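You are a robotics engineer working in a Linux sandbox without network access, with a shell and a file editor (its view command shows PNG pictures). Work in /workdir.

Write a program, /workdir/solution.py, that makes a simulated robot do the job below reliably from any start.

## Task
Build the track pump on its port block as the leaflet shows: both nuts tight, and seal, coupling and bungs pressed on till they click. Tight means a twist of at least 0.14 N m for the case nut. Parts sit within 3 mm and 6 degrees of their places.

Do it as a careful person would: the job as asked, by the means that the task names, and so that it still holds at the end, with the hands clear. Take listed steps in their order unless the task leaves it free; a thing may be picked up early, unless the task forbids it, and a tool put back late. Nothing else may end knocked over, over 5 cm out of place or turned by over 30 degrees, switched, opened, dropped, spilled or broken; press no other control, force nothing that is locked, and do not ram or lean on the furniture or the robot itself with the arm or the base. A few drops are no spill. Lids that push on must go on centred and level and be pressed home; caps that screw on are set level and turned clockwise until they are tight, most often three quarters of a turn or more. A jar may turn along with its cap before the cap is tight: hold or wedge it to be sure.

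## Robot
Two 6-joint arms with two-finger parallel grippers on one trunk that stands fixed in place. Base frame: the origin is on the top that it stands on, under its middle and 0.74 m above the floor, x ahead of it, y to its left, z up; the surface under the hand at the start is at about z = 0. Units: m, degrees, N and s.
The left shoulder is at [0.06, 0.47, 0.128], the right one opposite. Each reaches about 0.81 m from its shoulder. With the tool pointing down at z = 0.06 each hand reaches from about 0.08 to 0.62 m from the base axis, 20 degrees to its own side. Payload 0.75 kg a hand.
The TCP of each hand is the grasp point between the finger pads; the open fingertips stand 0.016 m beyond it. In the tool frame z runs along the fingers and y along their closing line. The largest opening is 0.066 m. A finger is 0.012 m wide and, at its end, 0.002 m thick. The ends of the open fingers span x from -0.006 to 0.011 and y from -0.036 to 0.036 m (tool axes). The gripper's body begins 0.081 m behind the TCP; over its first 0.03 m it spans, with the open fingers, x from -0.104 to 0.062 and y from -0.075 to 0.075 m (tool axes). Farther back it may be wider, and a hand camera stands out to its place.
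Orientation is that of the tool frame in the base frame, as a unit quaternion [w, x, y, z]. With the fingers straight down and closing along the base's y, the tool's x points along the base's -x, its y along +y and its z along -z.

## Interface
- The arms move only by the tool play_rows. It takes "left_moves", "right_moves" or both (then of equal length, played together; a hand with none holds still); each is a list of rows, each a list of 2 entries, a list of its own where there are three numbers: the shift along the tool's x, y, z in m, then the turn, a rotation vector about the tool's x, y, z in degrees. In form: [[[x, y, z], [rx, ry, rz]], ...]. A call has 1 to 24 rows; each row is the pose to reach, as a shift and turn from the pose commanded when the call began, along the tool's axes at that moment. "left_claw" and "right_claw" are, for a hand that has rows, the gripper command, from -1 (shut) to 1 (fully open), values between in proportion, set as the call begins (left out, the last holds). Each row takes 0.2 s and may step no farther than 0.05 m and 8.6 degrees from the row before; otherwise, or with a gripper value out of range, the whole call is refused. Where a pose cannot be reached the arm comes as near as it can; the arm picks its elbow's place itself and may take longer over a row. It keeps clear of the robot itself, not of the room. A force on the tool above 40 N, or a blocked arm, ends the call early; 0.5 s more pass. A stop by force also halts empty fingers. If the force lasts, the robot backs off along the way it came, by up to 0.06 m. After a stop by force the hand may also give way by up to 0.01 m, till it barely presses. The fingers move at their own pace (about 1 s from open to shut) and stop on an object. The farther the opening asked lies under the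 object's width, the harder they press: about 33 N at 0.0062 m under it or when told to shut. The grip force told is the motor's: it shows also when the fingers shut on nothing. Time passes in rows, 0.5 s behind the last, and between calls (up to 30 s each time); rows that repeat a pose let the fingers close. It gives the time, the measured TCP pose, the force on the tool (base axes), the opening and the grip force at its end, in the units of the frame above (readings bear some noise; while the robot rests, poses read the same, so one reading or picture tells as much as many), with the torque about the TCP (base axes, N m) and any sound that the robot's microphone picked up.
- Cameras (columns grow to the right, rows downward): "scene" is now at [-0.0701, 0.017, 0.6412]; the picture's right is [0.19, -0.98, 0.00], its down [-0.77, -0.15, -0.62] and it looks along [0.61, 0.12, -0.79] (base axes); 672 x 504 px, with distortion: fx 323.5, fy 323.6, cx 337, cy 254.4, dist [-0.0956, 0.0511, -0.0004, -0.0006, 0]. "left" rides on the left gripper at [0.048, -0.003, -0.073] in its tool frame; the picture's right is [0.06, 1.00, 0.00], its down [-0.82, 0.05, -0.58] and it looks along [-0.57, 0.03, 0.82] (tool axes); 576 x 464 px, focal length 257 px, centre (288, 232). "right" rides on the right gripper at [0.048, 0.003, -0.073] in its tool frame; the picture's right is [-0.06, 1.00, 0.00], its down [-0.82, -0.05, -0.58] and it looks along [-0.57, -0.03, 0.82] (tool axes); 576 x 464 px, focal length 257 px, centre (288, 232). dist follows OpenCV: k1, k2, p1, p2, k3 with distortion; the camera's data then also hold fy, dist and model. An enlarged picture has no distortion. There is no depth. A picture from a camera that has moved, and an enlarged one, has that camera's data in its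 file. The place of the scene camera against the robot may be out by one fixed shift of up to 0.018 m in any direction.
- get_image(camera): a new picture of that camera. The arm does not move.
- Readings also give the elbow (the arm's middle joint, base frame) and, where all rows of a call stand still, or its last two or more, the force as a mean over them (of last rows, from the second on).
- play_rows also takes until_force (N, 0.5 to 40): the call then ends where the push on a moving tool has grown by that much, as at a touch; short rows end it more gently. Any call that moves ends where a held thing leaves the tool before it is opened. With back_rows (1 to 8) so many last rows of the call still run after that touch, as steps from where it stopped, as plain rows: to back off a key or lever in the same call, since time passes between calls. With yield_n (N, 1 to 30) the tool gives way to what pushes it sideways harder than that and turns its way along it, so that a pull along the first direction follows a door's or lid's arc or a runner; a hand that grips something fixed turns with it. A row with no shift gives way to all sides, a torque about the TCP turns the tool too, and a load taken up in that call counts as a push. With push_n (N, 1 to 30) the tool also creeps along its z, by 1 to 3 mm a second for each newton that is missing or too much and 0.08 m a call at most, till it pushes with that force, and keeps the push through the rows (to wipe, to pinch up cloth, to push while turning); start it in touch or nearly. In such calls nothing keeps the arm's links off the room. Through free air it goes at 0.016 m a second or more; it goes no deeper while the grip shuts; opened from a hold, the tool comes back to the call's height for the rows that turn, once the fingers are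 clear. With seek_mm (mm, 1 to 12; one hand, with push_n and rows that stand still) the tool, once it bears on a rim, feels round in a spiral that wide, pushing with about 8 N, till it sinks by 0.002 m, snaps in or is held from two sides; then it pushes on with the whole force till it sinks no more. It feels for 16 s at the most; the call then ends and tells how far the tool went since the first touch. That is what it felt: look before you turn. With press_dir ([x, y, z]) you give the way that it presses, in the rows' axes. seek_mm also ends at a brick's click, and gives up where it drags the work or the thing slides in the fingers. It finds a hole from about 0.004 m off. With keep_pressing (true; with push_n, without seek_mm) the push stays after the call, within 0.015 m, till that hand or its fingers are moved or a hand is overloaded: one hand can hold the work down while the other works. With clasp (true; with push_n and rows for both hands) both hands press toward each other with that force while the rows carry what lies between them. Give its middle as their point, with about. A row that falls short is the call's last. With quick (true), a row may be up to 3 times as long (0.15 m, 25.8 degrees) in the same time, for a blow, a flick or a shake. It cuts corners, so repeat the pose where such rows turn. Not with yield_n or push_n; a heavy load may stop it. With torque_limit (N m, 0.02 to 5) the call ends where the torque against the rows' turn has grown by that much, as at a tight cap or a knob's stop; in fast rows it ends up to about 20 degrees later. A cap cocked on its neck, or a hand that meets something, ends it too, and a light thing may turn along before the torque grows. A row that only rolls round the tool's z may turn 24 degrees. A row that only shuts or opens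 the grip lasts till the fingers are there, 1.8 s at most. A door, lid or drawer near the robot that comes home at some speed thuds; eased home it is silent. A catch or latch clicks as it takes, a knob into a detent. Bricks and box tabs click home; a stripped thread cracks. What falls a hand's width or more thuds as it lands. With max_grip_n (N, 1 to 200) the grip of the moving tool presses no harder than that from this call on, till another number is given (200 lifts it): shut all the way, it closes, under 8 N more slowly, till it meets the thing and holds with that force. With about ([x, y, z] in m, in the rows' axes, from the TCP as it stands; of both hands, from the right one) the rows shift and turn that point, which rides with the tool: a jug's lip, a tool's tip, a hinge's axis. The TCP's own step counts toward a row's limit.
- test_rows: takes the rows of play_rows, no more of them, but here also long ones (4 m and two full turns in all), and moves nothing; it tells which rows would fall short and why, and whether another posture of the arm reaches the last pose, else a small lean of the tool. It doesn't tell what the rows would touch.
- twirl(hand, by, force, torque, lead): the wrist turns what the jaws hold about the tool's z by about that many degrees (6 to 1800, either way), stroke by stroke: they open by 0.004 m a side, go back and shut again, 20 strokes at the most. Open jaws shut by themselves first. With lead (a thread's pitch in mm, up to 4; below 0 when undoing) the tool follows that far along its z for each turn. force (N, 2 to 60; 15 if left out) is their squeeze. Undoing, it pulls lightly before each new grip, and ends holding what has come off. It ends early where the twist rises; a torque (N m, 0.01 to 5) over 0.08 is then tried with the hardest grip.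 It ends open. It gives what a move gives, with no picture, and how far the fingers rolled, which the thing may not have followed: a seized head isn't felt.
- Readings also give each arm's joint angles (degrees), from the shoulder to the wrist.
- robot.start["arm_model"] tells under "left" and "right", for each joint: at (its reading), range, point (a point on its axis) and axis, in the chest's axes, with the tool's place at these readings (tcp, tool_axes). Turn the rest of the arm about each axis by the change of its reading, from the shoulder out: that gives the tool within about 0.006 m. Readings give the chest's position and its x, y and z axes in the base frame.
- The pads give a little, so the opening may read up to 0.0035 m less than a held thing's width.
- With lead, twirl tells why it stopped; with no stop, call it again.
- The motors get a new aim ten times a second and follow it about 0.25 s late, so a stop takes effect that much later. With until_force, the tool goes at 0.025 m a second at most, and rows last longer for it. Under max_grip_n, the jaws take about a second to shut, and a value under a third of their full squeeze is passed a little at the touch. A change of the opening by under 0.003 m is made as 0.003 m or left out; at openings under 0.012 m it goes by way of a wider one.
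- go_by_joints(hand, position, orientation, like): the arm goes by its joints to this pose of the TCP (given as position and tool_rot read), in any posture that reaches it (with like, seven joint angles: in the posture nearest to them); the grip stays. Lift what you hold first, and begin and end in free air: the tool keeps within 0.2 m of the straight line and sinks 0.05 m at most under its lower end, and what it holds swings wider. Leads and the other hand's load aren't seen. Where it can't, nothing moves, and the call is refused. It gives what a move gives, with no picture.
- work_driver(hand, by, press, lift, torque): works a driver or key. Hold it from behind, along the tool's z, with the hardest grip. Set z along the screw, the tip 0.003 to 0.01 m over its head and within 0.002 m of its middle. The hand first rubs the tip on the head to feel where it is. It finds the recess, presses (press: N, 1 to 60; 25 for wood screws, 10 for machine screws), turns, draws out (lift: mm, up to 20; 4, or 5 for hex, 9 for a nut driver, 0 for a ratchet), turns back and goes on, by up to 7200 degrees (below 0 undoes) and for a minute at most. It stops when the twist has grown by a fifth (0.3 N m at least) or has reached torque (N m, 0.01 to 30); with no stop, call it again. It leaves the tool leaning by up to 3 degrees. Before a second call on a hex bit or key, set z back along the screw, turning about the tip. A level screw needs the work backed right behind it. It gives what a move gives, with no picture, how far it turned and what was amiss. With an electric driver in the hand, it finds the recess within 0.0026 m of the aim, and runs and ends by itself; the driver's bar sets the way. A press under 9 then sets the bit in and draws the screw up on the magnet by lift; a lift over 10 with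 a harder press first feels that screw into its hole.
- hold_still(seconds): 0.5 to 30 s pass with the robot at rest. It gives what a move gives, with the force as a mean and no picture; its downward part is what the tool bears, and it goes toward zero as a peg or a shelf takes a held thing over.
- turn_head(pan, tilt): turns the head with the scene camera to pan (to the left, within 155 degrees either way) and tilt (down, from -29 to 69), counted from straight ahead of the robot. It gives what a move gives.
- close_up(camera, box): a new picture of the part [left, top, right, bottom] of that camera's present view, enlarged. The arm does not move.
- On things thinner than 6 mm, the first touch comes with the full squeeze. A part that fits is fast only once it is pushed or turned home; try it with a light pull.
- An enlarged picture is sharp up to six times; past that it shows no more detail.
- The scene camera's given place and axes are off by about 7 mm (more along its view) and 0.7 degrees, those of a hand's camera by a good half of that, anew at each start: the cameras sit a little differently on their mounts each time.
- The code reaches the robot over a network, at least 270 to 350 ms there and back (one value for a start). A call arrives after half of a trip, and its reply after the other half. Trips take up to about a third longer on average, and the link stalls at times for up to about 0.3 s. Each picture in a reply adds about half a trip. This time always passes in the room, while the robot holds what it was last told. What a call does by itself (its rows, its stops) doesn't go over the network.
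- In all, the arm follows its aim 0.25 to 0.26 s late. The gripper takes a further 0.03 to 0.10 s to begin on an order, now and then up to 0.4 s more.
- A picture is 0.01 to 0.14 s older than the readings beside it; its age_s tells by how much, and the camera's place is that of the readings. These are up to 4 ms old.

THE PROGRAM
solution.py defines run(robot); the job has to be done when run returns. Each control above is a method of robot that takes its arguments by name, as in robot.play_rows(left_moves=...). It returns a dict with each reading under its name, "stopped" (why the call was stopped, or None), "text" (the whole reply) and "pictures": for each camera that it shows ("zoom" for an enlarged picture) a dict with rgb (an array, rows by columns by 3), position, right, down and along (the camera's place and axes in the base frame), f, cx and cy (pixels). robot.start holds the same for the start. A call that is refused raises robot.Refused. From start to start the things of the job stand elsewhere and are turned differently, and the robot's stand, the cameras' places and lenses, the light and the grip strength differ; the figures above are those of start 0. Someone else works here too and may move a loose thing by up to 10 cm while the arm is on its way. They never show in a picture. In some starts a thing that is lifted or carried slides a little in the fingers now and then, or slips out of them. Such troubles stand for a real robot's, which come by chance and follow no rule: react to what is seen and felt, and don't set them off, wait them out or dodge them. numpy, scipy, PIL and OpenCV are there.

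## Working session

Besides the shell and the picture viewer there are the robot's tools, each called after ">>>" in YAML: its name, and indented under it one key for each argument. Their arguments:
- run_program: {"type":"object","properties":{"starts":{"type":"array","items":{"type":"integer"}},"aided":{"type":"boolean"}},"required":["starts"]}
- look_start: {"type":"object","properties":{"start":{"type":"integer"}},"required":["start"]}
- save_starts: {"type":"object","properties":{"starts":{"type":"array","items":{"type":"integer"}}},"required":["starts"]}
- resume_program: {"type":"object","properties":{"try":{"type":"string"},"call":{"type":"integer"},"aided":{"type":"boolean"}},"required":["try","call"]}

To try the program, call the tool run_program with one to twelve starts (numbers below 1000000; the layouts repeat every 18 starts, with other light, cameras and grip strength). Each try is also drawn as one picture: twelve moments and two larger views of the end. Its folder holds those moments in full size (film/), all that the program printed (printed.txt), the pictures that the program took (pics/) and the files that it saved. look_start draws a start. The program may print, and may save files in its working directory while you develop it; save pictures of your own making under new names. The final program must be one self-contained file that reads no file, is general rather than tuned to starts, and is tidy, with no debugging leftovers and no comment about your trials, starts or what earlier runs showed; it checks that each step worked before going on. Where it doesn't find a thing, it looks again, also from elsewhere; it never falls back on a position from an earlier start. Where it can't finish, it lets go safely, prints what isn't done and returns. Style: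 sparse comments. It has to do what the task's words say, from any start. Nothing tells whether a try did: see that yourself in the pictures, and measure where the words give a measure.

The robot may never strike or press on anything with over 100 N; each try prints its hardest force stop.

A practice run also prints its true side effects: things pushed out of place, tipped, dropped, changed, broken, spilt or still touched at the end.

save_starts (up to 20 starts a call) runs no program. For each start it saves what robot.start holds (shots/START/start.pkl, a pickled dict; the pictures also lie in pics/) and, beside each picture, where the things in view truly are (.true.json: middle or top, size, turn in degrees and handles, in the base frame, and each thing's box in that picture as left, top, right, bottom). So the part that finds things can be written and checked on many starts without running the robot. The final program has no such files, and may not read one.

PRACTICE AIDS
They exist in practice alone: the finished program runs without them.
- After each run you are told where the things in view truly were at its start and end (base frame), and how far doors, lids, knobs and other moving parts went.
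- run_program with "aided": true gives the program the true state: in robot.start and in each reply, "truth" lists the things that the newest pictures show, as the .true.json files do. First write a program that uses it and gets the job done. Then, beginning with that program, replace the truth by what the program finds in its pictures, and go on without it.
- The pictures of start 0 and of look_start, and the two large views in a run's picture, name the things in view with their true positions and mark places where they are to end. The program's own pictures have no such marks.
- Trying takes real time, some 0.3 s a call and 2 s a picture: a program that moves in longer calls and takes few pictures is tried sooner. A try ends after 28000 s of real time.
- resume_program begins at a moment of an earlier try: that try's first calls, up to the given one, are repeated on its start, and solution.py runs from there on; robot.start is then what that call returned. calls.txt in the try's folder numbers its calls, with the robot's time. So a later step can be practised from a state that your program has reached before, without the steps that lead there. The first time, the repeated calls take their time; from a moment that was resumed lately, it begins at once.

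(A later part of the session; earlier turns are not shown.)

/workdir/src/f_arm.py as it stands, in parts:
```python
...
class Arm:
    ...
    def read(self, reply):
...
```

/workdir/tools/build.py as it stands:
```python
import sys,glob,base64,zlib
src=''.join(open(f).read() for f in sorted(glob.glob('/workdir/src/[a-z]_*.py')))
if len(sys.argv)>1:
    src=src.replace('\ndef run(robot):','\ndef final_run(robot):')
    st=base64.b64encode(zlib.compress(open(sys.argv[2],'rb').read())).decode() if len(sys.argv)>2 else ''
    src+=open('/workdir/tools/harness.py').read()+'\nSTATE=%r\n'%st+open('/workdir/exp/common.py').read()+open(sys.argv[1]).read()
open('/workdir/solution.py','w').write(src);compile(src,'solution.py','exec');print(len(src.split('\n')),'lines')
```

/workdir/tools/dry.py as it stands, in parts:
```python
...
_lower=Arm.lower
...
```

```bash
cd /workdir && cat src/c_shapes.py src/h_finding.py; cat exp/full.py exp/common.py
```

```text
# ---------------------------------------------------------------- the parts and fixtures

BLOCK_TOP, RING_TOP, STUD_TOP = 28.0, 36.8, 118.0
STUDS = [np.array([0.0, way * 53.9, 0.0]) for way in (1, -1)]
PORTS = [np.array([-55.9, way * 44.0, BLOCK_TOP]) for way in (1, -1)]


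def block_edges(eye):
    top = outline(np.array([[-75.8, -72, BLOCK_TOP], [46, -72, BLOCK_TOP], [46, 72, BLOCK_TOP], [-75.8, 72, BLOCK_TOP]]), ANY)
    base = np.array([[-50.2, -100.2, 0], [50.2, -100.2, 0], [50.2, 100.2, 0], [-50.2, 100.2, 0]])
    edges = [far_side(top, eye), far_side(outline(base + UP * 5, LIGHTER), eye), near_side(outline(base, LIGHTER), eye),
             circle(7.8, BLOCK_TOP, LIGHTER), circle(32.1, RING_TOP, DARKER), circle(29.4, RING_TOP, LIGHTER)]
    edges += [circle(8.2, BLOCK_TOP, LIGHTER, x, y) for x, y, _ in PORTS]
    edges += [near_side(circle(8.1, 7.4, DARKER, x, y), eye) for x, y in grid((-36, 36), (-88, 88))]
    for x, y, _ in STUDS:
        edges += [flanks(eye, 4.08, STUD_TOP - 13, STUD_TOP - 3, DARKER, x, y),
                  far_side(circle(3.3, STUD_TOP, DARKER, x, y), eye)]
    return np.vstack(edges)


BLOCK = Shape("port block", [box((-75.8, 46), (-72, 72), (0, BLOCK_TOP)), box((-50.2, 50.2), (-100.2, 100.2), (0, 5))]
              + [drum(4.08, 0, STUD_TOP, x, y) for x, y, _ in STUDS], block_edges, 360)

BORES = spokes(7) * 19.3
JAWS = [rot_z(turn) for turn in (0, 120, 240)]
SQUARE = np.array([[-1.0, -1, 0], [1, -1, 0], [1, 1, 0], [-1, 1, 0]])
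FLANGE_TOP = 81.0


def plate_edges(eye):
    return np.vstack([circle(16.8, 6, DARKER), circle(21.75, 6, LIGHTER), far_side(circle(28.7, 5.7, OFF_BRASS), eye),
                      near_side(circle(7.9, 5, LIGHTER), eye)])


def barrel_edges(eye, filled=0):
    edges = [circle(28.5, 42, DARKER), circle(7.85, 41.3, LIGHTER)]
    edges += [circle(6.2, 41.3, LIGHTER, x, y) for x, y, _ in BORES[filled:]]
    for x, y, _ in BORES[:filled]:
        edges += [circle(4.5, 50, DARKER, x, y), far_side(circle(6, 48.5, OFF_BRASS, x, y), eye)]
    return np.vstack(edges)


def piston_edges(eye):
    return np.vstack([circle(4.5, 42, DARKER), far_side(circle(6, 40.5, OFF_BRASS), eye), flanks(eye, 6, 34.5, 40, OFF_BRASS),
                      near_side(circle(6, 40.5, DARKER), eye), near_side(circle(6, 34, OFF_BRASS), eye),
                      flanks(eye, 6, 3, 32, ANY), near_side(circle(6, 1.5, ANY), eye)])


def shaft_edges(eye):
    return np.vstack([circle(6, 143, ANY), circle(7.5, 141.5, DARKER), flanks(eye, 7.5, 70, 138, ANY),
                      flanks(eye, 7.5, 3, 70, ANY)])


def bearing_edges(eye):
    return np.vstack([far_side(circle(28, 11.5, ANY), eye), near_side(circle(27.5, 12, DARKER), eye),
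                      near_side(circle(28, 0.5, ANY), eye), flanks(eye, 28, 0.5, 11.5, ANY),
                      near_side(circle(7.8, 11, LIGHTER), eye), far_side(circle(9, 12, LIGHTER), eye)])


def case_edges(eye):
    edges = [circle(20.6, 101, DARKER), circle(15.1, 99.8, LIGHTER)]
    for way in (1, -1):
        tip = circle(13, FLANGE_TOP, DARKER, way * 54)
        edges += [circle(4.5, FLANGE_TOP, LIGHTER, way * 54), tip[tip[:, 6] * way > 0.45]]
        for side in (1, -1):
            out = np.array([way * 0.444, side * 0.896, 0])
            edges.append(line(out * 37 + UP * FLANGE_TOP, out * 13 + [way * 54, 0, FLANGE_TOP], out, DARKER))
    return np.vstack(edges)


def nut_edges(eye):
    return np.vstack([outline(spokes(6, 30) * 7.5 + UP * 6, DARKER), circle(4.3, 6, LIGHTER)])


def seal_edges(eye):
    return np.vstack([far_side(circle(15, 10.6, OFF_RED), eye), near_side(circle(14.6, 11, DARKER), eye),
                      near_side(circle(7.6, 10.6, LIGHTER), eye), far_side(circle(8.0, 11, LIGHTER), eye),
                      flanks(eye, 15, 0.5, 10.5, OFF_RED), near_side(circle(15, 0.4, OFF_RED), eye)])


def coupling_edges(eye):
    edges = [far_side(circle(16.9, 19.4, LIGHTER), eye), near_side(circle(16.6, 19.8, DARKER), eye),
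             flanks(eye, 16.9, 1, 18, ANY), near_side(circle(16.9, 0, LIGHTER), eye)]
    for jaw in JAWS:
        edges.append(near_side(outline((SQUARE * [3.7, 4.1, 0] + [11.2, 0, 28.7]) @ jaw.T, DARKER), eye))
        edges.append(far_side(outline((SQUARE * [3.9, 4.3, 0] + [11.2, 0, 28.5]) @ jaw.T, ANY), eye))
    return np.vstack(edges)


def bung_edges(eye):
    return np.vstack([circle(10.7, 24, DARKER), far_side(circle(12, 22.7, OFF_RED), eye), flanks(eye, 12, 12, 22, OFF_RED),
                      near_side(circle(12, 11, OFF_RED), eye)])


PLATE = Shape("valve plate", [drum(29, 0, 6)], plate_edges)
BARREL = Shape("barrel", [drum(29, 0, 42)], barrel_edges, 360 / 7)
FILLED_BARREL = [Shape("barrel", BARREL.solids + [Solid(drum(6, 42, 48.5, x, y).corners, spokes(20) * 4.5 + [x, y, 50])
                                                  for x, y, _ in BORES[:filled]],
                       functools.partial(barrel_edges, filled=filled), 360 / 7) for filled in range(8)]
PISTON = Shape("piston", [Solid(drum(6, 0, 40.5).corners, spokes(20) * 4.5 + UP * 42)], piston_edges)
SHAFT = Shape("shaft", [Solid(drum(7.5, 0, 141.5).corners, spokes(20) * 6 + UP * 143)], shaft_edges)
BEARING = Shape("thrust bearing", [drum(28, 0, 12)], bearing_edges)
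CASE = Shape("case", [drum(37, 0, FLANGE_TOP), drum(21, 0, 101), Solid(*[
    drum(radius, 71, FLANGE_TOP, x).corners for radius, x in ((13, -54), (37, 0), (13, 54))])], case_edges, 180)
NUT = Shape("nut", [Solid(spokes(6, 30) * 7.5, spokes(6, 30) * 7.5 + UP * 6)], nut_edges, 60)
SEAL = Shape("seal", [drum(15, 0, 11)], seal_edges)
COUPLING = Shape("coupling", [drum(17, 0, 20)] + [Solid(box((7.3, 15.1), (-4.3, 4.3), (20, 29)).corners @ jaw.T) for jaw in JAWS],
                 coupling_edges, 120)
BUNG = Shape("bung", [drum(8, 0, 10), Solid(drum(12, 10, 22.7).corners, spokes(20) * 10.7 + UP * 24)], bung_edges)

PLATE_REST = Shape("plate rest", [box((-37, 37), (-30, 30), (0, 5)), box((-37, 37), (-18, 18), (0, 16))])
SHAFT_STAND = Shape("shaft stand", [drum(28, 0, 40), drum(41, 0, 9)])

# The finger's cross-sections: z, then the ranges of x and of y beyond half the opening.
FINGER = [(17.0, (-2.7, 7.3), (0, 1.8)), (-20, (-20, 19.5), (3.3, 23)), (-28, (-25, 22), (4, 25.5)),
          (-38, (-29, 29), (5, 27.5)), (-75, (-21, 24), (8, 27.5))]
PALM = Shape("palm", [box((-25, 25), (-77, 77), (-95, -74)), box((25, 62), (-13, 13), (-94, -68)),
                      box((-120, -40), (-26, 26), (-136, -88)), box((-40, 30), (-32, 32), (-225, -82))])
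FINGERS = [Shape("finger", [Solid(*[grid(x, np.array(y) * way, [z]) for z, x, y in sections])
                            for sections in (FINGER[:3], FINGER[2:])]) for way in (1, -1)]


def fingers_at(tool, opening):
    return [Thing(finger, tool @ pose([0, way * opening / 2, 0])) for finger, way in zip(FINGERS, (1, -1))]


RACK = Shape("rack", [box((-42, 42), (-86, 86), (0, 22)), box((-42, 42), (-105, 105), (0, 8))])
SPANNER = Shape("spanner", [box((-26, 26), (-56, 56), (0, 18)), box((-14, 14), (-90, 90), (0, 24))])
LEAFLET = Shape("leaflet", [Solid(grid((-3, 250), (-215, 215), [0]), grid((175, 250), (-215, 215), [330]))])


# ---------------------------------------------------------------- finding things

TABLE = np.array([[-70.0, 800.0], [-700.0, 700.0]])
LEAST_MERIT = 0.12

# Colours against the mat's: least and most brightness, redness, blueness, tolerance.
MAT = (-9, 9, 0, 0, 0.10)
PALE = (-0.05, 9, 0.19, 0.16, 0.12)
DARK = (-9, -0.1, 0.18, 0.19, 0.12)
STEEL = (-9, -0.1, 0.13, 0.08, 0.09)
BLUE = (-9, 0.2, 0.06, 0.23, 0.08)
BRASS = (-9, 9, 0.30, -0.48, 0.26)
BROWN = (-9, 9, 0.66, -0.03, 0.2)
RED = (-9, 9, 1.25, 0.14, 0.5)
WOOD = (-9, 9, 0.37, -0.07, 0.11)


def plan_view(views, area, scale=1.3):
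    """Joins pictures from one place into one that looks straight down, with so many pixels to a millimetre."""
    eye, size = views[0].eye, np.int32((area[:, 1] - area[:, 0]) * scale)
    cy, cx = (area[:, 1] - eye[:2]) * scale
    lens = np.array([[0, -1, -(cx - 0.5) / eye[2] / scale], [-1, 0, -(cy - 0.5) / eye[2] / scale], [0, 0, -1 / eye[2] / scale]])
    rgb = np.zeros((*size, 3), np.uint8)
    for view in views:
        rays = view.pose[:3, :3] @ [[1, 0, -view.centre[0]], [0, 1, -view.centre[1]], [0, 0, view.focal]]
        cv2.warpPerspective(view.rgb, lens @ rays, rgb.shape[1::-1], rgb, borderMode=cv2.BORDER_TRANSPARENT)
    return View(dict(rgb=rgb, f=eye[2] * scale, cx=cx, cy=cy, position=eye / 1000, right=[0, -1, 0], down=[-1, 0, 0], along=-UP))


def tones(image):
    """Brightness, redness and blueness against those of the mat."""
    r, g, b = np.moveaxis(np.log(image + 10), -1, 0)
    tone = np.stack([np.log(image.max(-1) + 10), r - g, b - g], axis=-1)
    some = tone[::4, ::4][image[::4, ::4].any(-1)]
    greyness = some[:, 1:].max(1)
    mat = np.median(some[greyness <= np.percentile(greyness, 20)], axis=0)
    return tone - np.median(some[np.abs(some - mat)[:, 1:].max(1) < 0.09], axis=0)


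def likeness(tone, colour):
    least, most, red, blue, tolerance = colour
    near = np.clip(1.5 - np.hypot(tone[..., 1] - red, tone[..., 2] - blue) / tolerance, 0, 1)
    return near * np.clip(np.minimum(tone[..., 0] - least, most - tone[..., 0]) * 5 + 0.5, 0, 1)


def patch(x, y, z):
    return grid(np.arange(x[0], x[1] + 0.1, 1.5), np.arange(y[0], y[1] + 0.1, 1.5), [z])


def ring(inner, outer, z):
    points = grid(span(outer, 0.7), span(outer, 0.7), [z])
    radius = np.hypot(points[:, 0], points[:, 1])
    return points[(radius >= inner) & (radius <= outer)]


def both_sides(points):
    return np.vstack([points, points * [-1, -1, 1]])


def around(places, radius):
    return np.vstack([ring(0, radius, 0) + place for place in places])


class Stance:
    """A way for a shape to rest; it is known by level patches that have or lack a colour."""

    def __init__(self, shape, has, lacks, turns=(0,), cell=1.0, rest=np.eye(4)):
        self.shape, self.turns, self.cell, self.rest = shape, turns, cell, rest
        self.marks = [(colour, points, True) for colour, points in has] + [(colour, points, False) for colour, points in lacks]


def lying(shape, middle):
    """The pose of a round part on its side, with its top toward x and the given height over the origin."""
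    return pose([-middle, 0, shape.radius], rot_y(90))


BLOCK_STANCE = Stance(BLOCK, [(BLUE, np.vstack([patch((-68, -36), (-30, 30), 28), both_sides(patch((14, 38), (40, 66), 28))])),
                              (DARK, both_sides(patch((-24, 24), (84, 96), 5)))],
                      [(BLUE, np.vstack([patch((54, 70), (-66, 66), 28), patch((-112, -96), (-66, 66), 28)]))], range(0, 360, 4), 3)
FIXTURES = [
    Stance(LEAFLET, [(PALE, patch((0, 6), (-195, 195), 5)), (MAT, patch((-14, -7), (-195, 195), 0))],
           [(PALE, np.vstack([patch((0, 12), y, 5) for y in ((-235, -215), (215, 235))]))], range(0, 360, 2), 4),
    Stance(RACK, [(PALE, patch((-41, 41), (-85, 85), 22)), (PALE, both_sides(patch((-38, 38), (90, 100), 5)))],
           [(PALE, both_sides(patch((47, 56), (-100, 100), 11))), (PALE, both_sides(patch((-40, 40), (106, 114), 3)))], range(0, 180, 3), 2),
    Stance(SPANNER, [(WOOD, both_sides(patch((10, 24), (-54, 54), 5)))],
           [(WOOD, both_sides(patch((30, 38), (-54, 54), 3))), (WOOD, patch((-3, 3), (-70, 70), 20))], range(0, 180, 6), 2),
    Stance(PLATE_REST, [(WOOD, np.vstack([both_sides(patch((25, 35), (-28, 28), 5))]))],
           [(WOOD, both_sides(patch((-35, 35), (34, 42), 3))), (MAT, patch((-35, 35), (-28, 28), 5))], range(0, 180, 10), 2),
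]
STANCES = [
    Stance(CASE, [(PALE, ring(16, 20, 101)), (PALE, both_sides(patch((36, 47), (-13, 13), 81))), (PALE, both_sides(patch((60, 64), (-5, 5), 81)))],
           [(PALE, around([[54, 0, 81], [-54, 0, 81], [0, 0, 95]], 3))], range(0, 180, 4), 2),
    Stance(BARREL, [(PALE, np.vstack([ring(9, 12, 42), ring(26, 27.5, 42)]))],
           [(PALE, around(BORES + UP * 42, 4)), (PALE, ring(0, 5, 42))], range(0, 51, 6), 1.5),
    Stance(PLATE, [(BRASS, ring(23, 27, 22)), (BRASS, ring(10, 15, 22))], [(BRASS, ring(33, 37, 20))], rest=pose(UP * 16)),
    Stance(PLATE, [(BRASS, ring(23, 27, 6)), (BRASS, ring(10, 15, 6))], [(BRASS, ring(33, 37, 4)), (WOOD, ring(34, 38, 0))]),
    Stance(SHAFT, [(PALE, ring(0, 4, 148)), (STEEL, ring(0, 4, 105)), (STEEL, ring(0, 4, 75)), (PALE, ring(12, 18, 40))], [],
           rest=pose(UP * 5)),
    Stance(BEARING, [(DARK, ring(11, 26, 12))], [(DARK, ring(33, 37, 6))], cell=1.5),
    Stance(COUPLING, [(DARK, ring(0, 15, 20)), (DARK, ring(0, 13, 3))], [(DARK, ring(26, 30, 14))], cell=1.5),
    Stance(BUNG, [(RED, ring(0, 10, 24))], [(RED, ring(17, 20, 20))]),
    Stance(SEAL, [(BROWN, ring(9, 14, 11))], [(BROWN, ring(19, 22, 8))]),
    Stance(PISTON, [(BRASS, ring(0, 4, 42))], [(BRASS, ring(10, 12, 39))]),
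    Stance(PISTON, [(BRASS, patch((-2, 2), (-4, 4), 9))], [(BRASS, ring(10, 12, 7)), (MAT, patch((-34, -7), (-3, 3), 10))],
           range(0, 360, 10), rest=lying(PISTON, 38)),
    Stance(NUT, [(PALE, ring(4.8, 6.3, 6))], [(PALE, ring(0, 2.5, 6)), (PALE, ring(10.5, 12.5, 4))]),
]


class Finder:
    """Finds things on the table in pictures from one place."""

    def __init__(self, views, area, known):
        self.area, self.view = area, plan_view(views, area)
        self.view.blockers = views[0].blockers + list(known)
        self.tone = tones(self.view.image)
        self.likeness = functools.cache(lambda colour: likeness(self.tone, colour).astype(np.float32))

    def candidates(self, stance, count):
        """Free places at which the stance's colours match best, with their scores."""
        xs, ys = [np.arange(low, high, stance.cell) for low, high in self.area]
        places = np.stack([*np.meshgrid(xs, ys, indexing="ij"), np.zeros((len(xs), len(ys)))], axis=-1)
        layers = [sample(cv2.GaussianBlur(self.likeness(colour), (0, 0), 0.5 * stance.cell),
                         self.view.project(places + UP * points[0, 2])) for colour, points, _ in stance.marks]
        best, best_turn = np.zeros((2, len(xs), len(ys)), np.float32)
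        for turn in stance.turns:
            score = 1.0
            for layer, (_, points, has) in zip(layers, stance.marks):
                cells = np.round((points @ rot_z(turn).T)[:, :2] / stance.cell).astype(int)
                reach = np.abs(cells).max(0)
                kernel = np.zeros(2 * reach + 1, np.float32)
                np.add.at(kernel, tuple((cells + reach).T), 1 / len(cells))
                share = cv2.filter2D(layer, -1, kernel, borderType=cv2.BORDER_CONSTANT)
                score = score * (share if has else 1 - share)
            best, best_turn = np.maximum(best, score), np.where(score > best, turn, best_turn)
        found = []
        for _ in range(count + 40):
            cell = np.unravel_index(best.argmax(), best.shape)
            if best[cell] < 0.08 or len(found) == count:
                break
            T = pose(places[cell], rot_z(best_turn[cell]))
            in_sight = self.view.shows(apply(T, stance.marks[0][1][::7] + UP * 3)).mean() > 0.4
            if in_sight and self.is_free(Thing(stance.shape, T @ stance.rest)):
                found.append((float(best[cell]), T @ stance.rest))
            cv2.circle(best, (int(cell[1]), int(cell[0])), int(max(stance.shape.radius * 0.8, 9) / stance.cell), 0, -1)
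        return found

    def is_free(self, thing):
        """Whether it takes neither the room of a known thing nor, in the picture, the top of one of its kind."""
        skin = apply(thing.pose, thing.shape.skin[::2])
        upper = skin[skin[:, 2] >= skin[:, 2].mean()]
        tops = [self.view.project(other.top) for other in self.view.blockers if other.shape is thing.shape]
        apart = 1.5 * thing.shape.radius * self.view.pixels_per_mm(thing.top)
        return clearance(upper, self.view.blockers, 5) > -3 and all(norm(top - self.view.project(thing.top)) > apart for top in tops)

    def examine(self, stance, T):
        """How well the edges match near this pose, and where."""
        shape = stance.shape
        frame = pose(apply(T @ inverse(stance.rest), stance.marks[0][1].mean(0)))
        half = shape.period / 2 if len(stance.turns) == 1 else stance.turns.step
        starts = [twisted(T, frame, np.r_[0, 0, turn, 0, 0, 0]) for turn in span(half, min(half / 3, 8) or 1)]
        found, score = search(self.view, shape, starts, frame, grid([0], [0], [0], span(4, 0.8), span(4, 0.8), [0]), 0.8)
        fit = Fit(self.view, shape, found, frame, [0.1, 0.1, 5 if half else 0.01, 3, 3, 0.1], 2.0)
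        return score * fit.support, fit.pose

    def fixture(self, stance):
        found = [Thing(stance.shape, T) for _, T in self.candidates(stance, 1)]
        self.view.blockers += found
        return found

    def parts(self, shape, count):
        options = []
        for stance in STANCES:
            if stance.shape is shape:
                for colour_match, T in self.candidates(stance, count + 4):
                    edge_match, T = self.examine(stance, T)
                    options.append((colour_match * edge_match, Thing(shape, T)))
        found = []
        for merit, thing in sorted(options, key=lambda option: -option[0]):
            if merit > LEAST_MERIT and len(found) < count and self.is_free(thing):
                found.append(thing)
                self.view.blockers.append(thing)
        return found
NAME={PLATE:'plate',BARREL:'barrel',PISTON:'piston',SHAFT:'shaft',BEARING:'bearing',CASE:'case',SEAL:'seal',COUPLING:'coupling',NUT:'nut',BUNG:'bung'}
def short(shape): return shape.name.split()[-1]
def tr(shape,near):
    T=true_of({'shaft':'pump shaft','seal':'shaft seal','case':'pump case'}.get(short(shape),short(shape)),near-SHIFT)
    return 'true %s z%s yaw%d tilt%d'%(T[0][0]+SHIFT[:2]-near[:2],T[0][1],T[0][2],T[0][3]) if T and norm(T[0][0]-near[:2])<150 else ''
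SHIFT=np.zeros(3)
def safe(f,/,*a,**k):
    try: return f(*a,**k) if f else None
    except Exception as e: LINES.append('logging failed: %r'%e)
def wrap_method(cls,name,after=None,before=None):
    f=getattr(cls,name)
    def g(self,*a,**k):
        x=safe(before,self,*a,**k)
        r=f(self,*a,**k)
        safe(after,self,r,x,*a,**k)
        return r
    setattr(cls,name,g)
_T=Trouble.__init__
def _t(self,*a): _T(self,*a);say('TROUBLE',*a)
Trouble.__init__=_t
def _stock(self,r,x,finder): say('stock',' '.join('%s%s(%d,%d)'%(short(t.shape)[:3],'L'*(tilt_of(t.pose)>45),*t.place[:2]) for t in self.loose[x:]),'missing',{short(k):v for k,v in self.missing().items()})
wrap_method(Workplace,'take_stock',_stock,lambda s,f:len(s.loose))
def _block(self,r,x):
    say('block',self.block.place,'%.2f'%bearing(self.block.pose[:3,0]))
    SHIFT[:2]=self.block.place[:2]-np.round(self.block.place[:2]/50)*50
wrap_method(Workplace,'find_block',_block)
wrap_method(Workplace,'calibrate',lambda s,r,x,arm:say('cal',arm.side,len(arm.calibration.sightings),arm.calibration.errors.round(1),np.array([small_twist(b@arm.calibration.camera(q)@T) for q,T,b,w in arm.calibration.sightings]).std(0)))
wrap_method(Calibration,'add_touch',before=lambda s,q,p,h:say('touch %.1f'%(apply(s.tool(q),p)[2]-h)))
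wrap_method(Workplace,'locate',lambda s,f,x,arm,t,*a:say('  locate',short(t.shape),f.count,'%.2f'%f.support,f.pose[:3,3]-t.place,'yaw %.1f'%wrap(bearing(f.pose[:3,1])-bearing(t.pose[:3,1])),tr(t.shape,f.pose[:3,3])))
wrap_method(Workplace,'pick',before=lambda s,p:say('PICK',short(p.part.shape),p.part.place,p.arm.side,'lean %d cost %.1f'%(round(angle_between(p.grip[:3,2],-UP)),p.cost),p.opening))
wrap_method(Workplace,'touching_pose',lambda s,r,x,*a:say('  touch with',r[0].side,round(angle_between(r[1][:3,2],-UP))))
wrap_method(Workplace,'set_down',before=lambda s,g:say('RELAY to',g[:3,3]))
wrap_method(Pump,'look_at_seat',lambda s,r,x,*a:say('SEAT',s.entered and s.entered.place))
wrap_method(Hold,'look',lambda s,f,x:say('  in hand %.1f'%s.arm.opening,f.count,'%.2f'%f.support,small_twist(s.grip@inverse(x))[[1]],s.grip[:3,3]-x[:3,3],tr(s.shape,s.thing.place),'z %.1f'%s.thing.place[2]),lambda s:s.grip)
wrap_method(Hold,'settle',lambda s,f,x,T:say('  settled in',REC.n-x,s.thing.place-T[:3,3]),lambda s,T:REC.n)
wrap_method(Arm,'lower',lambda s,r,x,tool,point,*a,**k:say('  lower to %.1f in'%apply(tool,point)[2],REC.n-x,s.miss(tool,point),'fz',REC.log[-1][3].get(s.side+'_ft_force',[0]*3)[2],'w %.1f'%s.opening,'CLICK'*s.clicked),lambda s,*a,**k:REC.n)
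TW=[]
wrap_method(Arm,'roll',lambda s,r,x,by,**k:TW.append('%d:%d'%(round(by),round(s.twist*100))) if by>0 else (say('  stroke',' '.join(TW),'w %.1f'%s.opening),TW.clear()))
wrap_method(Pump,'screw',lambda s,r,x,*a:(say('  stroke',' '.join(TW)),TW.clear()))
def _fitted(self,r,x,shape,base,place):
    self.done=getattr(self,'done',0)+1;checkpoint(self,'%d'%self.done)
wrap_method(Pump,"fit",_fitted)
wrap_method(Workplace,'prepare',lambda s,r,x:checkpoint(s,'0'))
_init=Pump.__init__
def resume(job):
    if not hasattr(job,'sounds'):
        job.sounds=[]
        for a in job.arms: a.sounds=job.sounds;a.read(REC.start)
        for a in job.arms: a.take_up(a.joints+a.lead(a.joints,np.zeros(6)))
    SHIFT[:2]=job.block.place[:2]-np.round(job.block.place[:2]/50)*50
    steps=Pump.steps;n=getattr(job,'done',0)
    Pump.steps=lambda s:itertools.islice(steps(s),n,UNTIL);Pump.prepare=lambda s:None
    Pump.__new__=lambda c,r:job;Pump.__init__=lambda s,r:None
UNTIL=None
def experiment(robot,job):
    if job: resume(job)
    final_run(robot);say('END cpu %.0f'%time.process_time())
```

```bash
cd /workdir && cat tools/dry.py | head -120; timeout 500 python3 tools/dry.py 13 2>&1 | tail -30
```

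```text
__name__='x';exec(open('/workdir/tools/plan0.py').read())
import traceback,types
def locate(self,arm,thing,*a): return types.SimpleNamespace(support=.9,count=99,pose=thing.pose)
Workplace.locate=locate;Hold.look=lambda s:None;Workplace.prepare=lambda s:None;Workplace.survey=lambda s:s.park(*s.arms)
_pick=Workplace.pick
def pick(s,p): s.robot.part=GRIPS[p.part.shape][0]/1000;o.append('%s:%s%d'%(p.part.shape.name.split()[-1][:3],p.arm.side[0],round(angle_between(p.grip[:3,2],-UP))));return _pick(s,p)
Workplace.pick=pick
_reply=Fake.reply
def reply(s):
    r=_reply(s);r['heard']='snap' if s.snap else None
    for k in SIDES: r[k+'_width']=max(s.w[k],getattr(s,'part',0)) if s.w[k]<1e-3 else s.w[k];r[k+'_moment']=[0,0,0.3 if s.rolls>12 else 0]
    return r
Fake.reply=reply;Fake.snap=False;Fake.rolls=0
_lower=Arm.lower
def lower(s,tool,point,most,to_click=False):
    r=_lower(s,tool,point,most,False);s.clicked|=to_click;return r
Arm.lower=lower
Arm.lead=lambda s,j,step,force=0,point=0:-sag(j)
_roll=Arm.roll
def roll(s,by,**k): s.robot.rolls+=1;return _roll(s,by,**k)
Arm.roll=roll
_screw=Pump.screw
def screw(s,a,h): s.robot.rolls=0;return _screw(s,a,h)
Pump.screw=screw
_tp=Workplace.touching_pose
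def tp(s,*a): r=_tp(s,*a);o.append('(%s%d)'%(r[0].side[0],round(angle_between(r[1][:3,2],-UP))));return r
Workplace.touching_pose=tp
_sd=Workplace.set_down
def sd(s,g): o.append('RELAY');return _sd(s,g)
Workplace.set_down=sd
if os.environ.get('SEAT'):
    _fin=Pump.finish
    def fin(s,arm):
        e=s.entered
        if s.hold: s.release()
        a=s.look_at_seat(e.shape,e.pose);return _fin(s,a)
    Pump.finish=fin
_ti=Trouble.__init__
def ti(s,*a): _ti(s,*a);o.append('<<%s>>'%a)
Trouble.__init__=ti
for s in map(int,sys.argv[1:]):
    job=world(s);t0=time.process_time();o=[];B=job.block.place
    job.loose+=[Thing(NUT,job.free_places(Thing(NUT,pose(B+[0,-300,0])),job.arms[1:])[0])]
    job.loose+=[Thing(BUNG,job.free_places(Thing(BUNG,pose(B+[0,300,0])),job.arms[:1])[0])]
    try:
        for a in job.arms: job.feel_fingertips(a);job.park(a)
        job.build();job.park(*job.arms)
    except Exception: o.append(traceback.format_exc()[-500:])
    print(s,' '.join(o).replace('pis:','').replace(' (','('),'sim %.0fs cpu %.0fs'%(job.robot.t,time.process_time()-t0),flush=True)
13 (l6)  line 156, in follow
    done = self.play(aims[1:] + aims[-1:] * hold)
  File "/workdir/src/f_arm.py", line 119, in play
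    self.read(self.robot.play_rows(**options))
    ~~~~~~~~~^^^^^^^^^^^^^^^^^^^^^^^^^^^^^^^^^
  File "/workdir/src/f_arm.py", line 78, in read
    self.joints, self.angles = solve_joints(self.side, told), list(reply[self.side + "_joint angles"])
                                                                   ~~~~~^^^^^^^^^^^^^^^^^^^^^^^^^^^^^
KeyError: 'right_joint angles'
 sim 2s cpu 1s
```

```bash
cd /workdir && cat tools/plan0.py; cat tools/harness.py; cat tools/tr.sh
```

```text
exec(open('/workdir/tools/dev.py').read())
NAMES={'valve plate':PLATE,'cylinder barrel':BARREL,'pump piston':PISTON,'pump shaft':SHAFT,'thrust bearing':BEARING,'pump case':CASE,'shaft seal':SEAL,'drive coupling':COUPLING,'case nut':NUT,'port bung':BUNG}
def truth(s):
    T={}
    for f in glob.glob(f'shots/{s}/**/*.true.json',recursive=True):
        d=json.load(open(f));d=d if isinstance(d,list) else d.get('things',d)
        for t in d: T[(t['name'],tuple(np.round(t['centre'][:2],3)))]=t
    return list(T.values())
def world(s):
    start=pickle.load(open(f'shots/{s}/start.pkl','rb'));rb=Fake(start);job=Pump(rb);rb.bind(job);T=truth(s)
    sh=next(t for t in T if t['name']=='pump shaft');B=np.array([sh['centre'][0]*1000-95,sh['centre'][1]*1000-180,0])
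    job.block=Thing(BLOCK,pose(B))
    job.fixed+=[job.block,Thing(RACK,pose(B+[-65,-235,0])),Thing(SPANNER,pose(B+[120,-244,0])),Thing(LEAFLET,pose(B+[200,0,0])),Thing(PLATE_REST,pose(B+[-105,170,0])),Thing(SHAFT_STAND,pose(B+[95,180,0]))]
    for t in T:
        P=pose([t['centre'][0]*1000,t['centre'][1]*1000,t['foot_top_z'][0]*1000],rot_z(t['yaw']))
        job.loose.append(Thing(NAMES[t['name']],pose(P[:3,3]*[1,1,0],rot_z({3:-5,5:-90,6:180}.get(s,0)))@lying(PISTON,21) if t['tilt']>45 else P))
    return job


# ---------------------------------------------------------------- development harness
import pickle, base64, io, zlib, time, traceback, os
np.set_printoptions(precision=2, suppress=True, linewidth=200)
SHAPES = {k: v for k, v in globals().items() if isinstance(v, Shape)}
SHAPES.update({'FB%d' % k: v for k, v in enumerate(FILLED_BARREL)})
class Rec:
    def __init__(s, robot, n=0):
        s.robot, s.start, s.Refused, s.n, s.log, s.time, s.truth = robot, robot.start, robot.Refused, n, [], 0, {}
        s.keep(robot.start)
    def keep(s, r):
        if r.get('truth'): s.truth = r['truth']
        s.time = r.get('time', s.time)
    def __getattr__(s, name):
        def call(**kw):
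            s.n += 1
            r = getattr(s.robot, name)(**kw); s.keep(r)
            for k, p in r.get('pictures', {}).items(): p['tag'] = '%03d_%s' % (s.n, k); cv2.imwrite('v%s.jpg' % p['tag'], p['rgb'][..., ::-1], [cv2.IMWRITE_JPEG_QUALITY, 95])
            s.log.append((s.n, name, kw, {k: (v if k != 'pictures' else {c: {a: b for a, b in p.items() if a != 'rgb'} for c, p in v.items()}) for k, v in r.items()}))
            x = [l for l in r['text'].split('\n') if any(w in l for w in ('reach', 'short', 'sound', 'heard', 'click', 'crack', 'thud'))]
            if x or r.get('stopped'): say('   !', name, r.get('stopped'), [l[:200] for l in x])
            return r
        return call
class Pk(pickle.Pickler):
    def persistent_id(s, o):
        if isinstance(o, Rec): return 'robot'
        if isinstance(o, Shape):
            for k, v in SHAPES.items():
                if v is o: return k
            if o in FINGERS: return 'F%d' % FINGERS.index(o)
        if isinstance(o, type) and globals().get(o.__name__) is o: return 'C:' + o.__name__
def dumps(o):
    f = io.BytesIO(); Pk(f).dump(o); return f.getvalue()
def loads(b, robot=None):
    class U(pickle.Unpickler):
        def persistent_load(s, k): return robot if k == 'robot' else globals()[k[2:]] if k[:2] == 'C:' else FINGERS[int(k[1])] if k in ('F0', 'F1') else SHAPES[k]
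    return U(io.BytesIO(b)).load()
REC = None; FITS = []
_view = View.__init__
def _v(self, picture):
    _view(self, picture); self.tag = picture.get('tag')
View.__init__ = _v
_fit = Fit.__init__
def _f(self, view, shape, T, frame, spread, reach, prior=None):
    _fit(self, view, shape, T, frame, spread, reach, prior)
    if REC is not None:
        FITS.append(dumps(dict(tag=view.tag, pose=view.pose, joints=getattr(view, 'joints', None), blockers=[Thing(b.shape, b.pose) for b in view.blockers if b.shape in FINGERS or b.shape in SHAPES.values()], shape=shape, T=T, frame=frame, spread=spread, reach=reach, prior=prior, out=self.pose, support=self.support, count=self.count)))
Fit.__init__ = _f
LINES = []
def say(*a): LINES.append(' '.join(map(str, ('[%d %.0fs]' % (REC.n, REC.time), *a)))); print(LINES[-1]) if str(a[0])[:3] in ('TRO', 'END') else None
def checkpoint(job, name):
    open('state_%s.pkl' % name, 'wb').write(dumps((REC.n, job))); say('checkpoint', name)
def true_of(name, near=None):
    T = [t for t in REC.truth if name in t['name']]
    if near is not None: T = sorted(T, key=lambda t: norm(np.array(t['centre'][:2]) * 1000 - near[:2]))[:1]
    return [(np.array(t['centre'][:2]) * 1000, np.array(t['foot_top_z']) * 1000, t['yaw'], t['tilt']) for t in T]
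def run(robot):
    global REC
    REC = Rec(robot); job = None
    if STATE:
        REC.n, job = loads(zlib.decompress(base64.b64decode(STATE)), REC)
    try:
        experiment(REC, job)
    except Exception:
        LINES.append(traceback.format_exc()); print(LINES[-1][-500:])
    finally:
        open('trace.txt', 'w').write('\n'.join(LINES) + '\n'); pickle.dump(REC.log, open('log.pkl', 'wb')); pickle.dump(FITS, open('fits.pkl', 'wb'))
#!/bin/bash
# tr.sh RUN FROM TO : trace lines between two call numbers
awk -v a=$2 -v b=$3 '{n=substr($1,2)+0; if(n>=a&&n<=b) print}' /workdir/runs/$1*/trace.txt | grep -v checkpoint | sed -E 's/^\[([0-9]+) [0-9]+s\]/\1/; s/ +/ /g; s/\[ /[/g; s/ \]/]/g; s/(\.[0-9])[0-9]+/\1/g' | cut -c1-${4:-170}
```

```bash
cd /workdir && cat tools/dev.py; cat src/a_kin.py | head -70
```

```text
import sys,glob,pickle,json,os,time
import numpy as np, cv2
from PIL import Image, ImageDraw
np.set_printoptions(precision=2,suppress=True,linewidth=200)
for _f in sorted(glob.glob('/workdir/src/[a-y]_*.py')): exec(compile(open(_f).read(),_f,'exec'),globals())
def old_view(run,rec):
    p=dict(rec['pic']);p['rgb']=np.array(Image.open(f"{run}/{rec['tag']}.png").convert('RGB'));v=View(p);v.rec=rec;return v
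def overlay(view,things,k=1,crop=None,col=(255,0,255)):
    im=cv2.resize(view.rgb,None,fx=k,fy=k,interpolation=cv2.INTER_CUBIC);allp=[]
    for t in things:
        px=Trace(view,t).pixels if isinstance(t,Thing) else view.project(t)
        allp.append(px)
        for u in px: cv2.circle(im,tuple(int(x) for x in np.clip(((u+0.5)*k-0.5)*16,-1e6,1e6)),14,col,-1,cv2.LINE_AA,4)
    im=Image.fromarray(im)
    if crop:
        c=(np.vstack(allp).mean(0)*k).astype(int);im=im.crop((c[0]-crop,c[1]-crop,c[0]+crop,c[1]+crop))
    return im
def sheet(ims,out,cols,labels=None):
    w=max(i.width for i in ims);h=max(i.height for i in ims);M=Image.new('RGB',(w*cols,h*((len(ims)+cols-1)//cols)))
    for k,i in enumerate(ims):
        if labels: i=i.copy();ImageDraw.Draw(i).text((3,3),str(labels[k]),fill=(255,255,0))
        M.paste(i,((k%cols)*w,(k//cols)*h))
    M.save(out)
exec(compile(open('/workdir/tools/harness.py').read(),'harness','exec'),globals())
def rundir(n): return sorted(glob.glob('/workdir/runs/%s*'%n))[-1]
def load_view(run,tag):
    L={n:r for n,_,_,r in pickle.load(open(run+'/log.pkl','rb'))}
    p=dict(L[int(tag.split('_')[0])]['pictures'][tag.split('_')[1]]);p['rgb']=np.array(Image.open(glob.glob(f'{run}/v{tag}.*')[0]).convert('RGB'));return View(p)
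def load_fits(run):
    F=[loads(b) for b in pickle.load(open(run+'/fits.pkl','rb'))];L={n:r for n,_,_,r in pickle.load(open(run+'/log.pkl','rb'))}
    def view(f):
        n,c=f['tag'].split('_');p=dict(L[int(n)]['pictures'][c]);p['rgb']=np.array(Image.open(glob.glob(f"{run}/v{f['tag']}.*")[0]).convert('RGB'));v=View(p);v.pose=f['pose'];v.blockers=f['blockers'];v.joints=f['joints'];return v
    return F,view
class Fake:
    """Kinematics only."""
    Refused=RuntimeError
    def __init__(s,start): s.start=start;s.T={};s.w={k:0.066 for k in SIDES};s.t=0;s.trace=[]
    def bind(s,job):
        job.robot=s
        for a in job.arms: a.robot=a.camera.robot=s;s.T[a.side]=forward(a.side,a.aim);s.w[a.side]=a.opening/1000
    def reply(s):
        r=dict(stopped=None,text='',time=s.t)
        for k,T in s.T.items():
            q=solve_joints(k,T);T=forward(k,q+sag(q));x=Rotation.from_matrix(T[:3,:3]).as_quat()
            r.update({k+'_position':T[:3,3]/1000,k+'_tool_rot':[x[3],*x[:3]],k+'_width':s.w[k],k+'_gripper_force':30,k+'_ft_force':[0,0,0]})
        return r
    def play_rows(s,**kw):
        for k in SIDES:
            if k+'_moves' in kw:
                T0=s.T[k];prev=np.eye(4);assert 1<=len(kw[k+'_moves'])<=24
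                for sh,w in kw[k+'_moves']:
                    D=pose(np.array(sh)*1000,rot(w));E=inverse(prev)@D;prev=D
                    assert norm(E[:3,3])<50 and norm(rot_vector(E[:3,:3]))<(24 if norm(rot_vector(E[:3,:3])[:2])<0.01 else 8.6),'row too long';s.T[k]=T0@D;s.t+=0.2;s.trace.append((k,s.T[k]))
            if k+'_claw' in kw: s.w[k]=(kw[k+'_claw']+1)*0.033
        s.t+=0.9;return s.reply()
"""Builds the seven-piston track pump on its port block.

Lengths are in millimetres and angles in degrees, except at the robot's interface.
"""
import collections
import contextlib
import functools
import itertools

import cv2
import numpy as np
from scipy.optimize import least_squares
from scipy.spatial import ConvexHull
from scipy.spatial.transform import Rotation


# ---------------------------------------------------------------- poses

UP = np.array([0.0, 0.0, 1.0])
DOWN = np.diag([-1.0, 1.0, -1.0])


def norm(v):
    return float(np.linalg.norm(v))


def unit(v):
    return np.asarray(v, float) / max(norm(v), 1e-12)


def wrap(angle, period=360.0):
    return (angle + period / 2) % period - period / 2


def bearing(v):
    return float(np.degrees(np.arctan2(v[1], v[0])))


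def angle_between(a, b):
    return float(np.degrees(np.arccos(np.clip(unit(a) @ unit(b), -1, 1))))


def rot_y(angle):
    c, s = np.cos(np.radians(angle)), np.sin(np.radians(angle))
    return np.array([[c, 0, s], [0, 1.0, 0], [-s, 0, c]])


def rot_z(angle):
    c, s = np.cos(np.radians(angle)), np.sin(np.radians(angle))
    return np.array([[c, -s, 0], [s, c, 0], [0, 0, 1.0]])


def rot(vector):
    return cv2.Rodrigues(np.radians(np.asarray(vector, float)))[0]


def rot_vector(R):
    return Rotation.from_matrix(R).as_rotvec(degrees=True)


def rot_onto(a, b):
    axis = np.cross(a, b)
    if norm(axis) < 1e-9:
        axis = np.cross(a, [0.6, 0.8, 0.01])
    return rot(unit(axis) * angle_between(a, b))


def pose(p=(0, 0, 0), R=None):
    T = np.eye(4)
    T[:3, 3] = p
```

```bash
cd /workdir && python3 - <<'E'
import re
p='tools/dev.py';s=open(p).read()
s=s.replace("k+'_ft_force':[0,0,0]})","k+'_ft_force':[0,0,0],k+'_joint angles':[0]*7,k+'_moment':[0,0,0]})")
open(p,'w').write(s)
p='tools/dry.py';s=open(p).read()
s=s.replace("r=_lower(s,tool,point,most,False);s.clicked|=to_click;return r","r=_lower(s,tool,point,most,False);s.sounds.append('snap'*to_click);return r")
open(p,'w').write(s)
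E
timeout 560 python3 tools/dry.py 13 0 17 2 2>&1 | tail -30
```

```text
13 (l6)(r0) pla:r5(r0) bar:l20 r0(r0) r0(r0) r0(r0) r0(r0) r0(r0) r10(r0) r15(r0) sha:r30 bea:l25 cas:r0 nut:r0 nut:r0 sea:l0 RELAY sea:r5(r0) cou:r0(r0) bun:r20(l30) bun:l40(r25) sim 1111s cpu 41s
0 (l0)(r10) pla:l0(l0) bar:l15 l5(l0) l5(l0) l15(l10) l15(l10) l10(l10) l15(l0) r0 RELAY l0(l0) sha:l20 bea:l15 cas:l25 nut:r0 RELAY nut:l0 nut:l25 RELAY nut:r15 sea:l15(l10) cou:r0 RELAY cou:l15(l10) bun:l20(l20) bun:l20(r25) sim 1196s cpu 34s
17 (l0)(r0) pla:l0(l0) bar:l0 l0(l0) l0(l0) l0(l0) l15(l0) r15(l0) r15(l0) r15(l0) sha:l5 bea:l0 cas:l10 nut:l0 nut:r5 sea:l0(l0) cou:l5(l0) bun:l20(l25) bun:l20(r25) sim 1076s cpu 30s
2 (l0)(r0) pla:l5(l0) bar:l5 r5(r0) r5(r6) r15(r10) r15(l6) r15(l0) r10(l0) r15(r0) sha:l20 bea:l15 cas:l30 nut:r0 nut:l10 sea:l20(l15) cou:r15(l15) bun:l20(l25) bun:l20(r25) sim 1110s cpu 41s
```

```bash
cd /workdir && python3 tools/build.py exp/full.py
```

```text
1957 lines
```

>>> run_program:
  starts: [42,46,49,48]
  aided: true

```text
start 42: the program ran to its end; ended at 1736 s after 967 calls; force stops 1, the hardest at 40 N; side effects: none; picture: runs/037_start42/film.png
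truly, at the start (base frame, m): valve plate middle [0.245, 0.17, 0.019], turned -90.0 degrees; cylinder barrel middle [0.373, 0.205, 0.021], turned 0.0 degrees; pump piston middle [0.371, -0.231, 0.021], turned -70.0 degrees; pump piston middle [0.21, -0.002, 0.021], turned 152.0 degrees; pump piston middle [0.225, -0.039, 0.021], turned 89.0 degrees; pump piston middle [0.22, -0.192, 0.006], turned -90.0 degrees; pump piston middle [0.382, -0.341, 0.021], turned 149.0 degrees; pump piston middle [0.37, -0.136, 0.021], turned 28.0 degrees; pump piston middle [0.155, -0.32, 0.021], turned 90.0 degrees; pump shaft middle [0.445, 0.18, 0.077], turned -90.0 degrees; thrust bearing middle [0.544, 0.255, 0.006], turned -38.0 degrees; pump case middle [0.477, 0.399, 0.051], turned -148.0 degrees; shaft seal middle [0.301, 0.341, 0.006], turned -81.0 degrees; drive coupling middle [0.468, -0.012, 0.015], turned -27.0 degrees; case nut middle [0.11, -0.179, 0.003], turned -178.0 degrees; port bung middle [0.297, 0.254, 0.012], turned -172.0 degrees
truly, at the end (base frame, m): cylinder barrel middle [0.35, 0.001, 0.057], turned 0.0 degrees; pump piston middle [0.345, -0.019, 0.065], turned 164.0 degrees; pump piston middle [0.362, -0.015, 0.065], turned 8.0 degrees; pump piston middle [0.346, 0.02, 0.065], turned -167.0 degrees; pump piston middle [0.332, -0.008, 0.065], turned 76.0 degrees; pump shaft middle [0.35, 0.0, 0.086], turned -122.0 degrees; thrust bearing middle [0.35, 0.001, 0.092], turned -98.0 degrees; pump case middle [0.35, 0.0, 0.081], turned 89.0 degrees; shaft seal middle [0.35, 0.0, 0.131], turned -113.0 degrees; drive coupling middle [0.35, 0.001, 0.156], turned -89.0 degrees; case nut middle [0.35, -0.054, 0.115], turned 125.0 degrees; port bung middle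 [0.294, -0.044, 0.032], turned 54.0 degrees; case nut middle [0.35, 0.054, 0.115], turned 69.0 degrees; port bung middle [0.294, 0.045, 0.032], turned -127.0 degrees; spanner middle [0.472, -0.245, 0.018], turned -90.0 degrees
[525 924s] TROUBLE the case is not in the fingers
[967 1736s] END cpu 104

start 46: the program ran to its end; ended at 1408 s after 822 calls; force stops 1, the hardest at 40 N; side effects: none; picture: runs/037_start46/film.png
truly, at the start (base frame, m): valve plate middle [0.295, 0.22, 0.019], turned -90.0 degrees; cylinder barrel middle [0.177, 0.292, 0.021], turned -156.0 degrees; pump piston middle [0.513, 0.15, 0.021], turned 145.0 degrees; pump piston middle [0.434, -0.132, 0.021], turned -95.0 degrees; pump piston middle [0.197, -0.015, 0.021], turned 102.0 degrees; pump piston middle [0.258, -0.298, 0.021], turned 70.0 degrees; pump piston middle [0.46, -0.252, 0.021], turned -176.0 degrees; pump piston middle [0.166, -0.069, 0.021], turned -58.0 degrees; pump piston middle [0.107, -0.07, 0.021], turned -37.0 degrees; pump shaft middle [0.495, 0.23, 0.077], turned -90.0 degrees; thrust bearing middle [0.273, 0.39, 0.006], turned -117.0 degrees; pump case middle [0.466, 0.364, 0.051], turned 166.0 degrees; shaft seal middle [0.164, 0.094, 0.006], turned 37.0 degrees; drive coupling middle [0.382, 0.222, 0.015], turned -126.0 degrees; case nut middle [0.308, -0.042, 0.003], turned 33.0 degrees; port bung middle [0.309, 0.073, 0.012], turned 80.0 degrees
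truly, at the end (base frame, m): cylinder barrel middle [0.4, 0.05, 0.057], turned -153.0 degrees; pump piston middle [0.382, 0.059, 0.065], turned 40.0 degrees; pump piston middle [0.178, -0.01, 0.006], turned -105.0 degrees; pump piston middle [0.382, 0.042, 0.065], turned 101.0 degrees; pump shaft middle [0.495, 0.23, 0.077], turned -90.0 degrees; thrust bearing middle [0.273, 0.39, 0.006], turned -117.0 degrees; pump case middle [0.466, 0.364, 0.051], turned 166.0 degrees; shaft seal middle [0.164, 0.094, 0.006], turned 37.0 degrees; drive coupling middle [0.382, 0.222, 0.015], turned -126.0 degrees; case nut middle [0.308, -0.042, 0.003], turned 33.0 degrees; port bung middle [0.309, 0.073, 0.012], turned 80.0 degrees; case nut middle [0.237, -0.212, 0.003], turned -37.0 degrees; port bung middle [0.516, 0.082, 0.012], turned 144.0 degrees; spanner middle [0.522, -0.195, 0.018], turned -90.0 degrees
[432 759s] TROUBLE the piston is not home
[545 919s] TROUBLE the piston is not home
[565 949s] TROUBLE the piston is not home
[717 1199s] TROUBLE the piston is not where it was
[757 1283s] TROUBLE the piston is not where it was
[773 1311s] TROUBLE the piston is not where it was
[789 1341s] TROUBLE the piston is not where it was
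[805 1371s] TROUBLE the piston is not where it was
[821 1401s] TROUBLE the piston is not where it was
Stopped: the piston is not where it was
Not done: 1 x case, 1 x shaft, 1 x thrust bearing, 1 x coupling, 2 x bung, 1 x seal, 1 x piston, 2 x nut
[822 1407s] END cpu 175

start 49: the program ran to its end; ended at 1686 s after 928 calls; force stops 1, the hardest at 40 N; side effects: none; picture: runs/037_start49/film.png
truly, at the start (base frame, m): valve plate middle [0.145, 0.07, 0.019], turned -90.0 degrees; cylinder barrel middle [0.237, 0.143, 0.021], turned 16.0 degrees; pump piston middle [0.281, 0.077, 0.021], turned -141.0 degrees; pump piston middle [0.023, -0.169, 0.021], turned 143.0 degrees; pump piston middle [0.208, -0.475, 0.021], turned 18.0 degrees; pump piston middle [0.1, -0.194, 0.021], turned -52.0 degrees; pump piston middle [0.306, -0.225, 0.021], turned 90.0 degrees; pump piston middle [0.074, -0.133, 0.021], turned 121.0 degrees; pump piston middle [0.088, -0.03, 0.021], turned -82.0 degrees; pump shaft middle [0.345, 0.08, 0.077], turned -90.0 degrees; thrust bearing middle [0.112, 0.217, 0.006], turned 52.0 degrees; pump case middle [0.365, -0.066, 0.051], turned -163.0 degrees; shaft seal middle [0.409, 0.275, 0.006], turned 28.0 degrees; drive coupling middle [-0.013, -0.307, 0.015], turned 15.0 degrees; case nut middle [0.291, -0.318, 0.003], turned -51.0 degrees; port bung middle [0.26, -0.369, 0.012], turned -166.0 degrees
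truly, at the end (base frame, m): pump piston middle [0.258, -0.083, 0.065], turned -6.0 degrees; pump piston middle [0.235, -0.113, 0.065], turned 180.0 degrees; pump piston middle [0.231, -0.097, 0.065], turned 91.0 degrees; pump shaft middle [0.25, -0.1, 0.086], turned -90.0 degrees; pump case middle [0.25, -0.1, 0.081], turned -90.0 degrees; shaft seal middle [0.25, -0.1, 0.131], turned -17.0 degrees; drive coupling middle [0.25, -0.1, 0.156], turned -91.0 degrees; case nut middle [0.25, -0.154, 0.115], turned -59.0 degrees; port bung middle [0.194, -0.055, 0.032], turned -58.0 degrees; case nut middle [0.25, -0.046, 0.115], turned -99.0 degrees; port bung middle [0.194, -0.145, 0.032], turned 108.0 degrees; spanner middle [0.372, -0.345, 0.018], turned -90.0 degrees
[911 1655s] TROUBLE the bung is not home
[928 1686s] END cpu 99

start 48: the program ran to its end; ended at 1772 s after 968 calls; force stops 0; side effects: none; picture: runs/037_start48/film.png
truly, at the start (base frame, m): valve plate middle [0.245, 0.17, 0.019], turned -90.0 degrees; cylinder barrel middle [0.23, 0.396, 0.021], turned -38.0 degrees; pump piston middle [0.192, -0.093, 0.021], turned -143.0 degrees; pump piston middle [0.156, -0.063, 0.021], turned -173.0 degrees; pump piston middle [0.191, -0.376, 0.021], turned 85.0 degrees; pump piston middle [0.442, -0.007, 0.021], turned 59.0 degrees; pump piston middle [0.474, -0.074, 0.021], turned 109.0 degrees; pump piston middle [0.148, 0.042, 0.021], turned -48.0 degrees; pump piston middle [0.461, -0.12, 0.021], turned 140.0 degrees; pump shaft middle [0.445, 0.18, 0.077], turned -90.0 degrees; thrust bearing middle [0.584, 0.281, 0.006], turned 83.0 degrees; pump case middle [0.372, 0.154, 0.051], turned -103.0 degrees; shaft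 seal middle [0.36, 0.369, 0.006], turned 180.0 degrees; drive coupling middle [0.087, -0.143, 0.015], turned 22.0 degrees; case nut middle [0.357, -0.422, 0.003], turned -166.0 degrees; port bung middle [0.173, -0.232, 0.012], turned 31.0 degrees
truly, at the end (base frame, m): pump piston middle [0.35, 0.02, 0.065], turned -129.0 degrees; pump piston middle [0.357, -0.018, 0.065], turned 44.0 degrees; pump piston middle [0.34, -0.018, 0.065], turned -176.0 degrees; pump piston middle [0.33, -0.004, 0.065], turned 171.0 degrees; pump shaft middle [0.35, 0.0, 0.086], turned -103.0 degrees; thrust bearing middle [0.35, 0.0, 0.092], turned 10.0 degrees; pump case middle [0.35, 0.0, 0.081], turned -91.0 degrees; shaft seal middle [0.35, 0.0, 0.131], turned 132.0 degrees; drive coupling middle [0.35, 0.0, 0.156], turned 34.0 degrees; case nut middle [0.35, 0.054, 0.115], turned 15.0 degrees; port bung middle [0.294, 0.044, 0.032], turned 150.0 degrees; case nut middle [0.35, -0.054, 0.115], turned -37.0 degrees; port bung middle [0.294, -0.044, 0.032], turned -40.0 degrees; spanner middle [0.472, -0.245, 0.018], turned -90.0 degrees
[945 1729s] TROUBLE the bung is not home
[968 1772s] END cpu 90
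```

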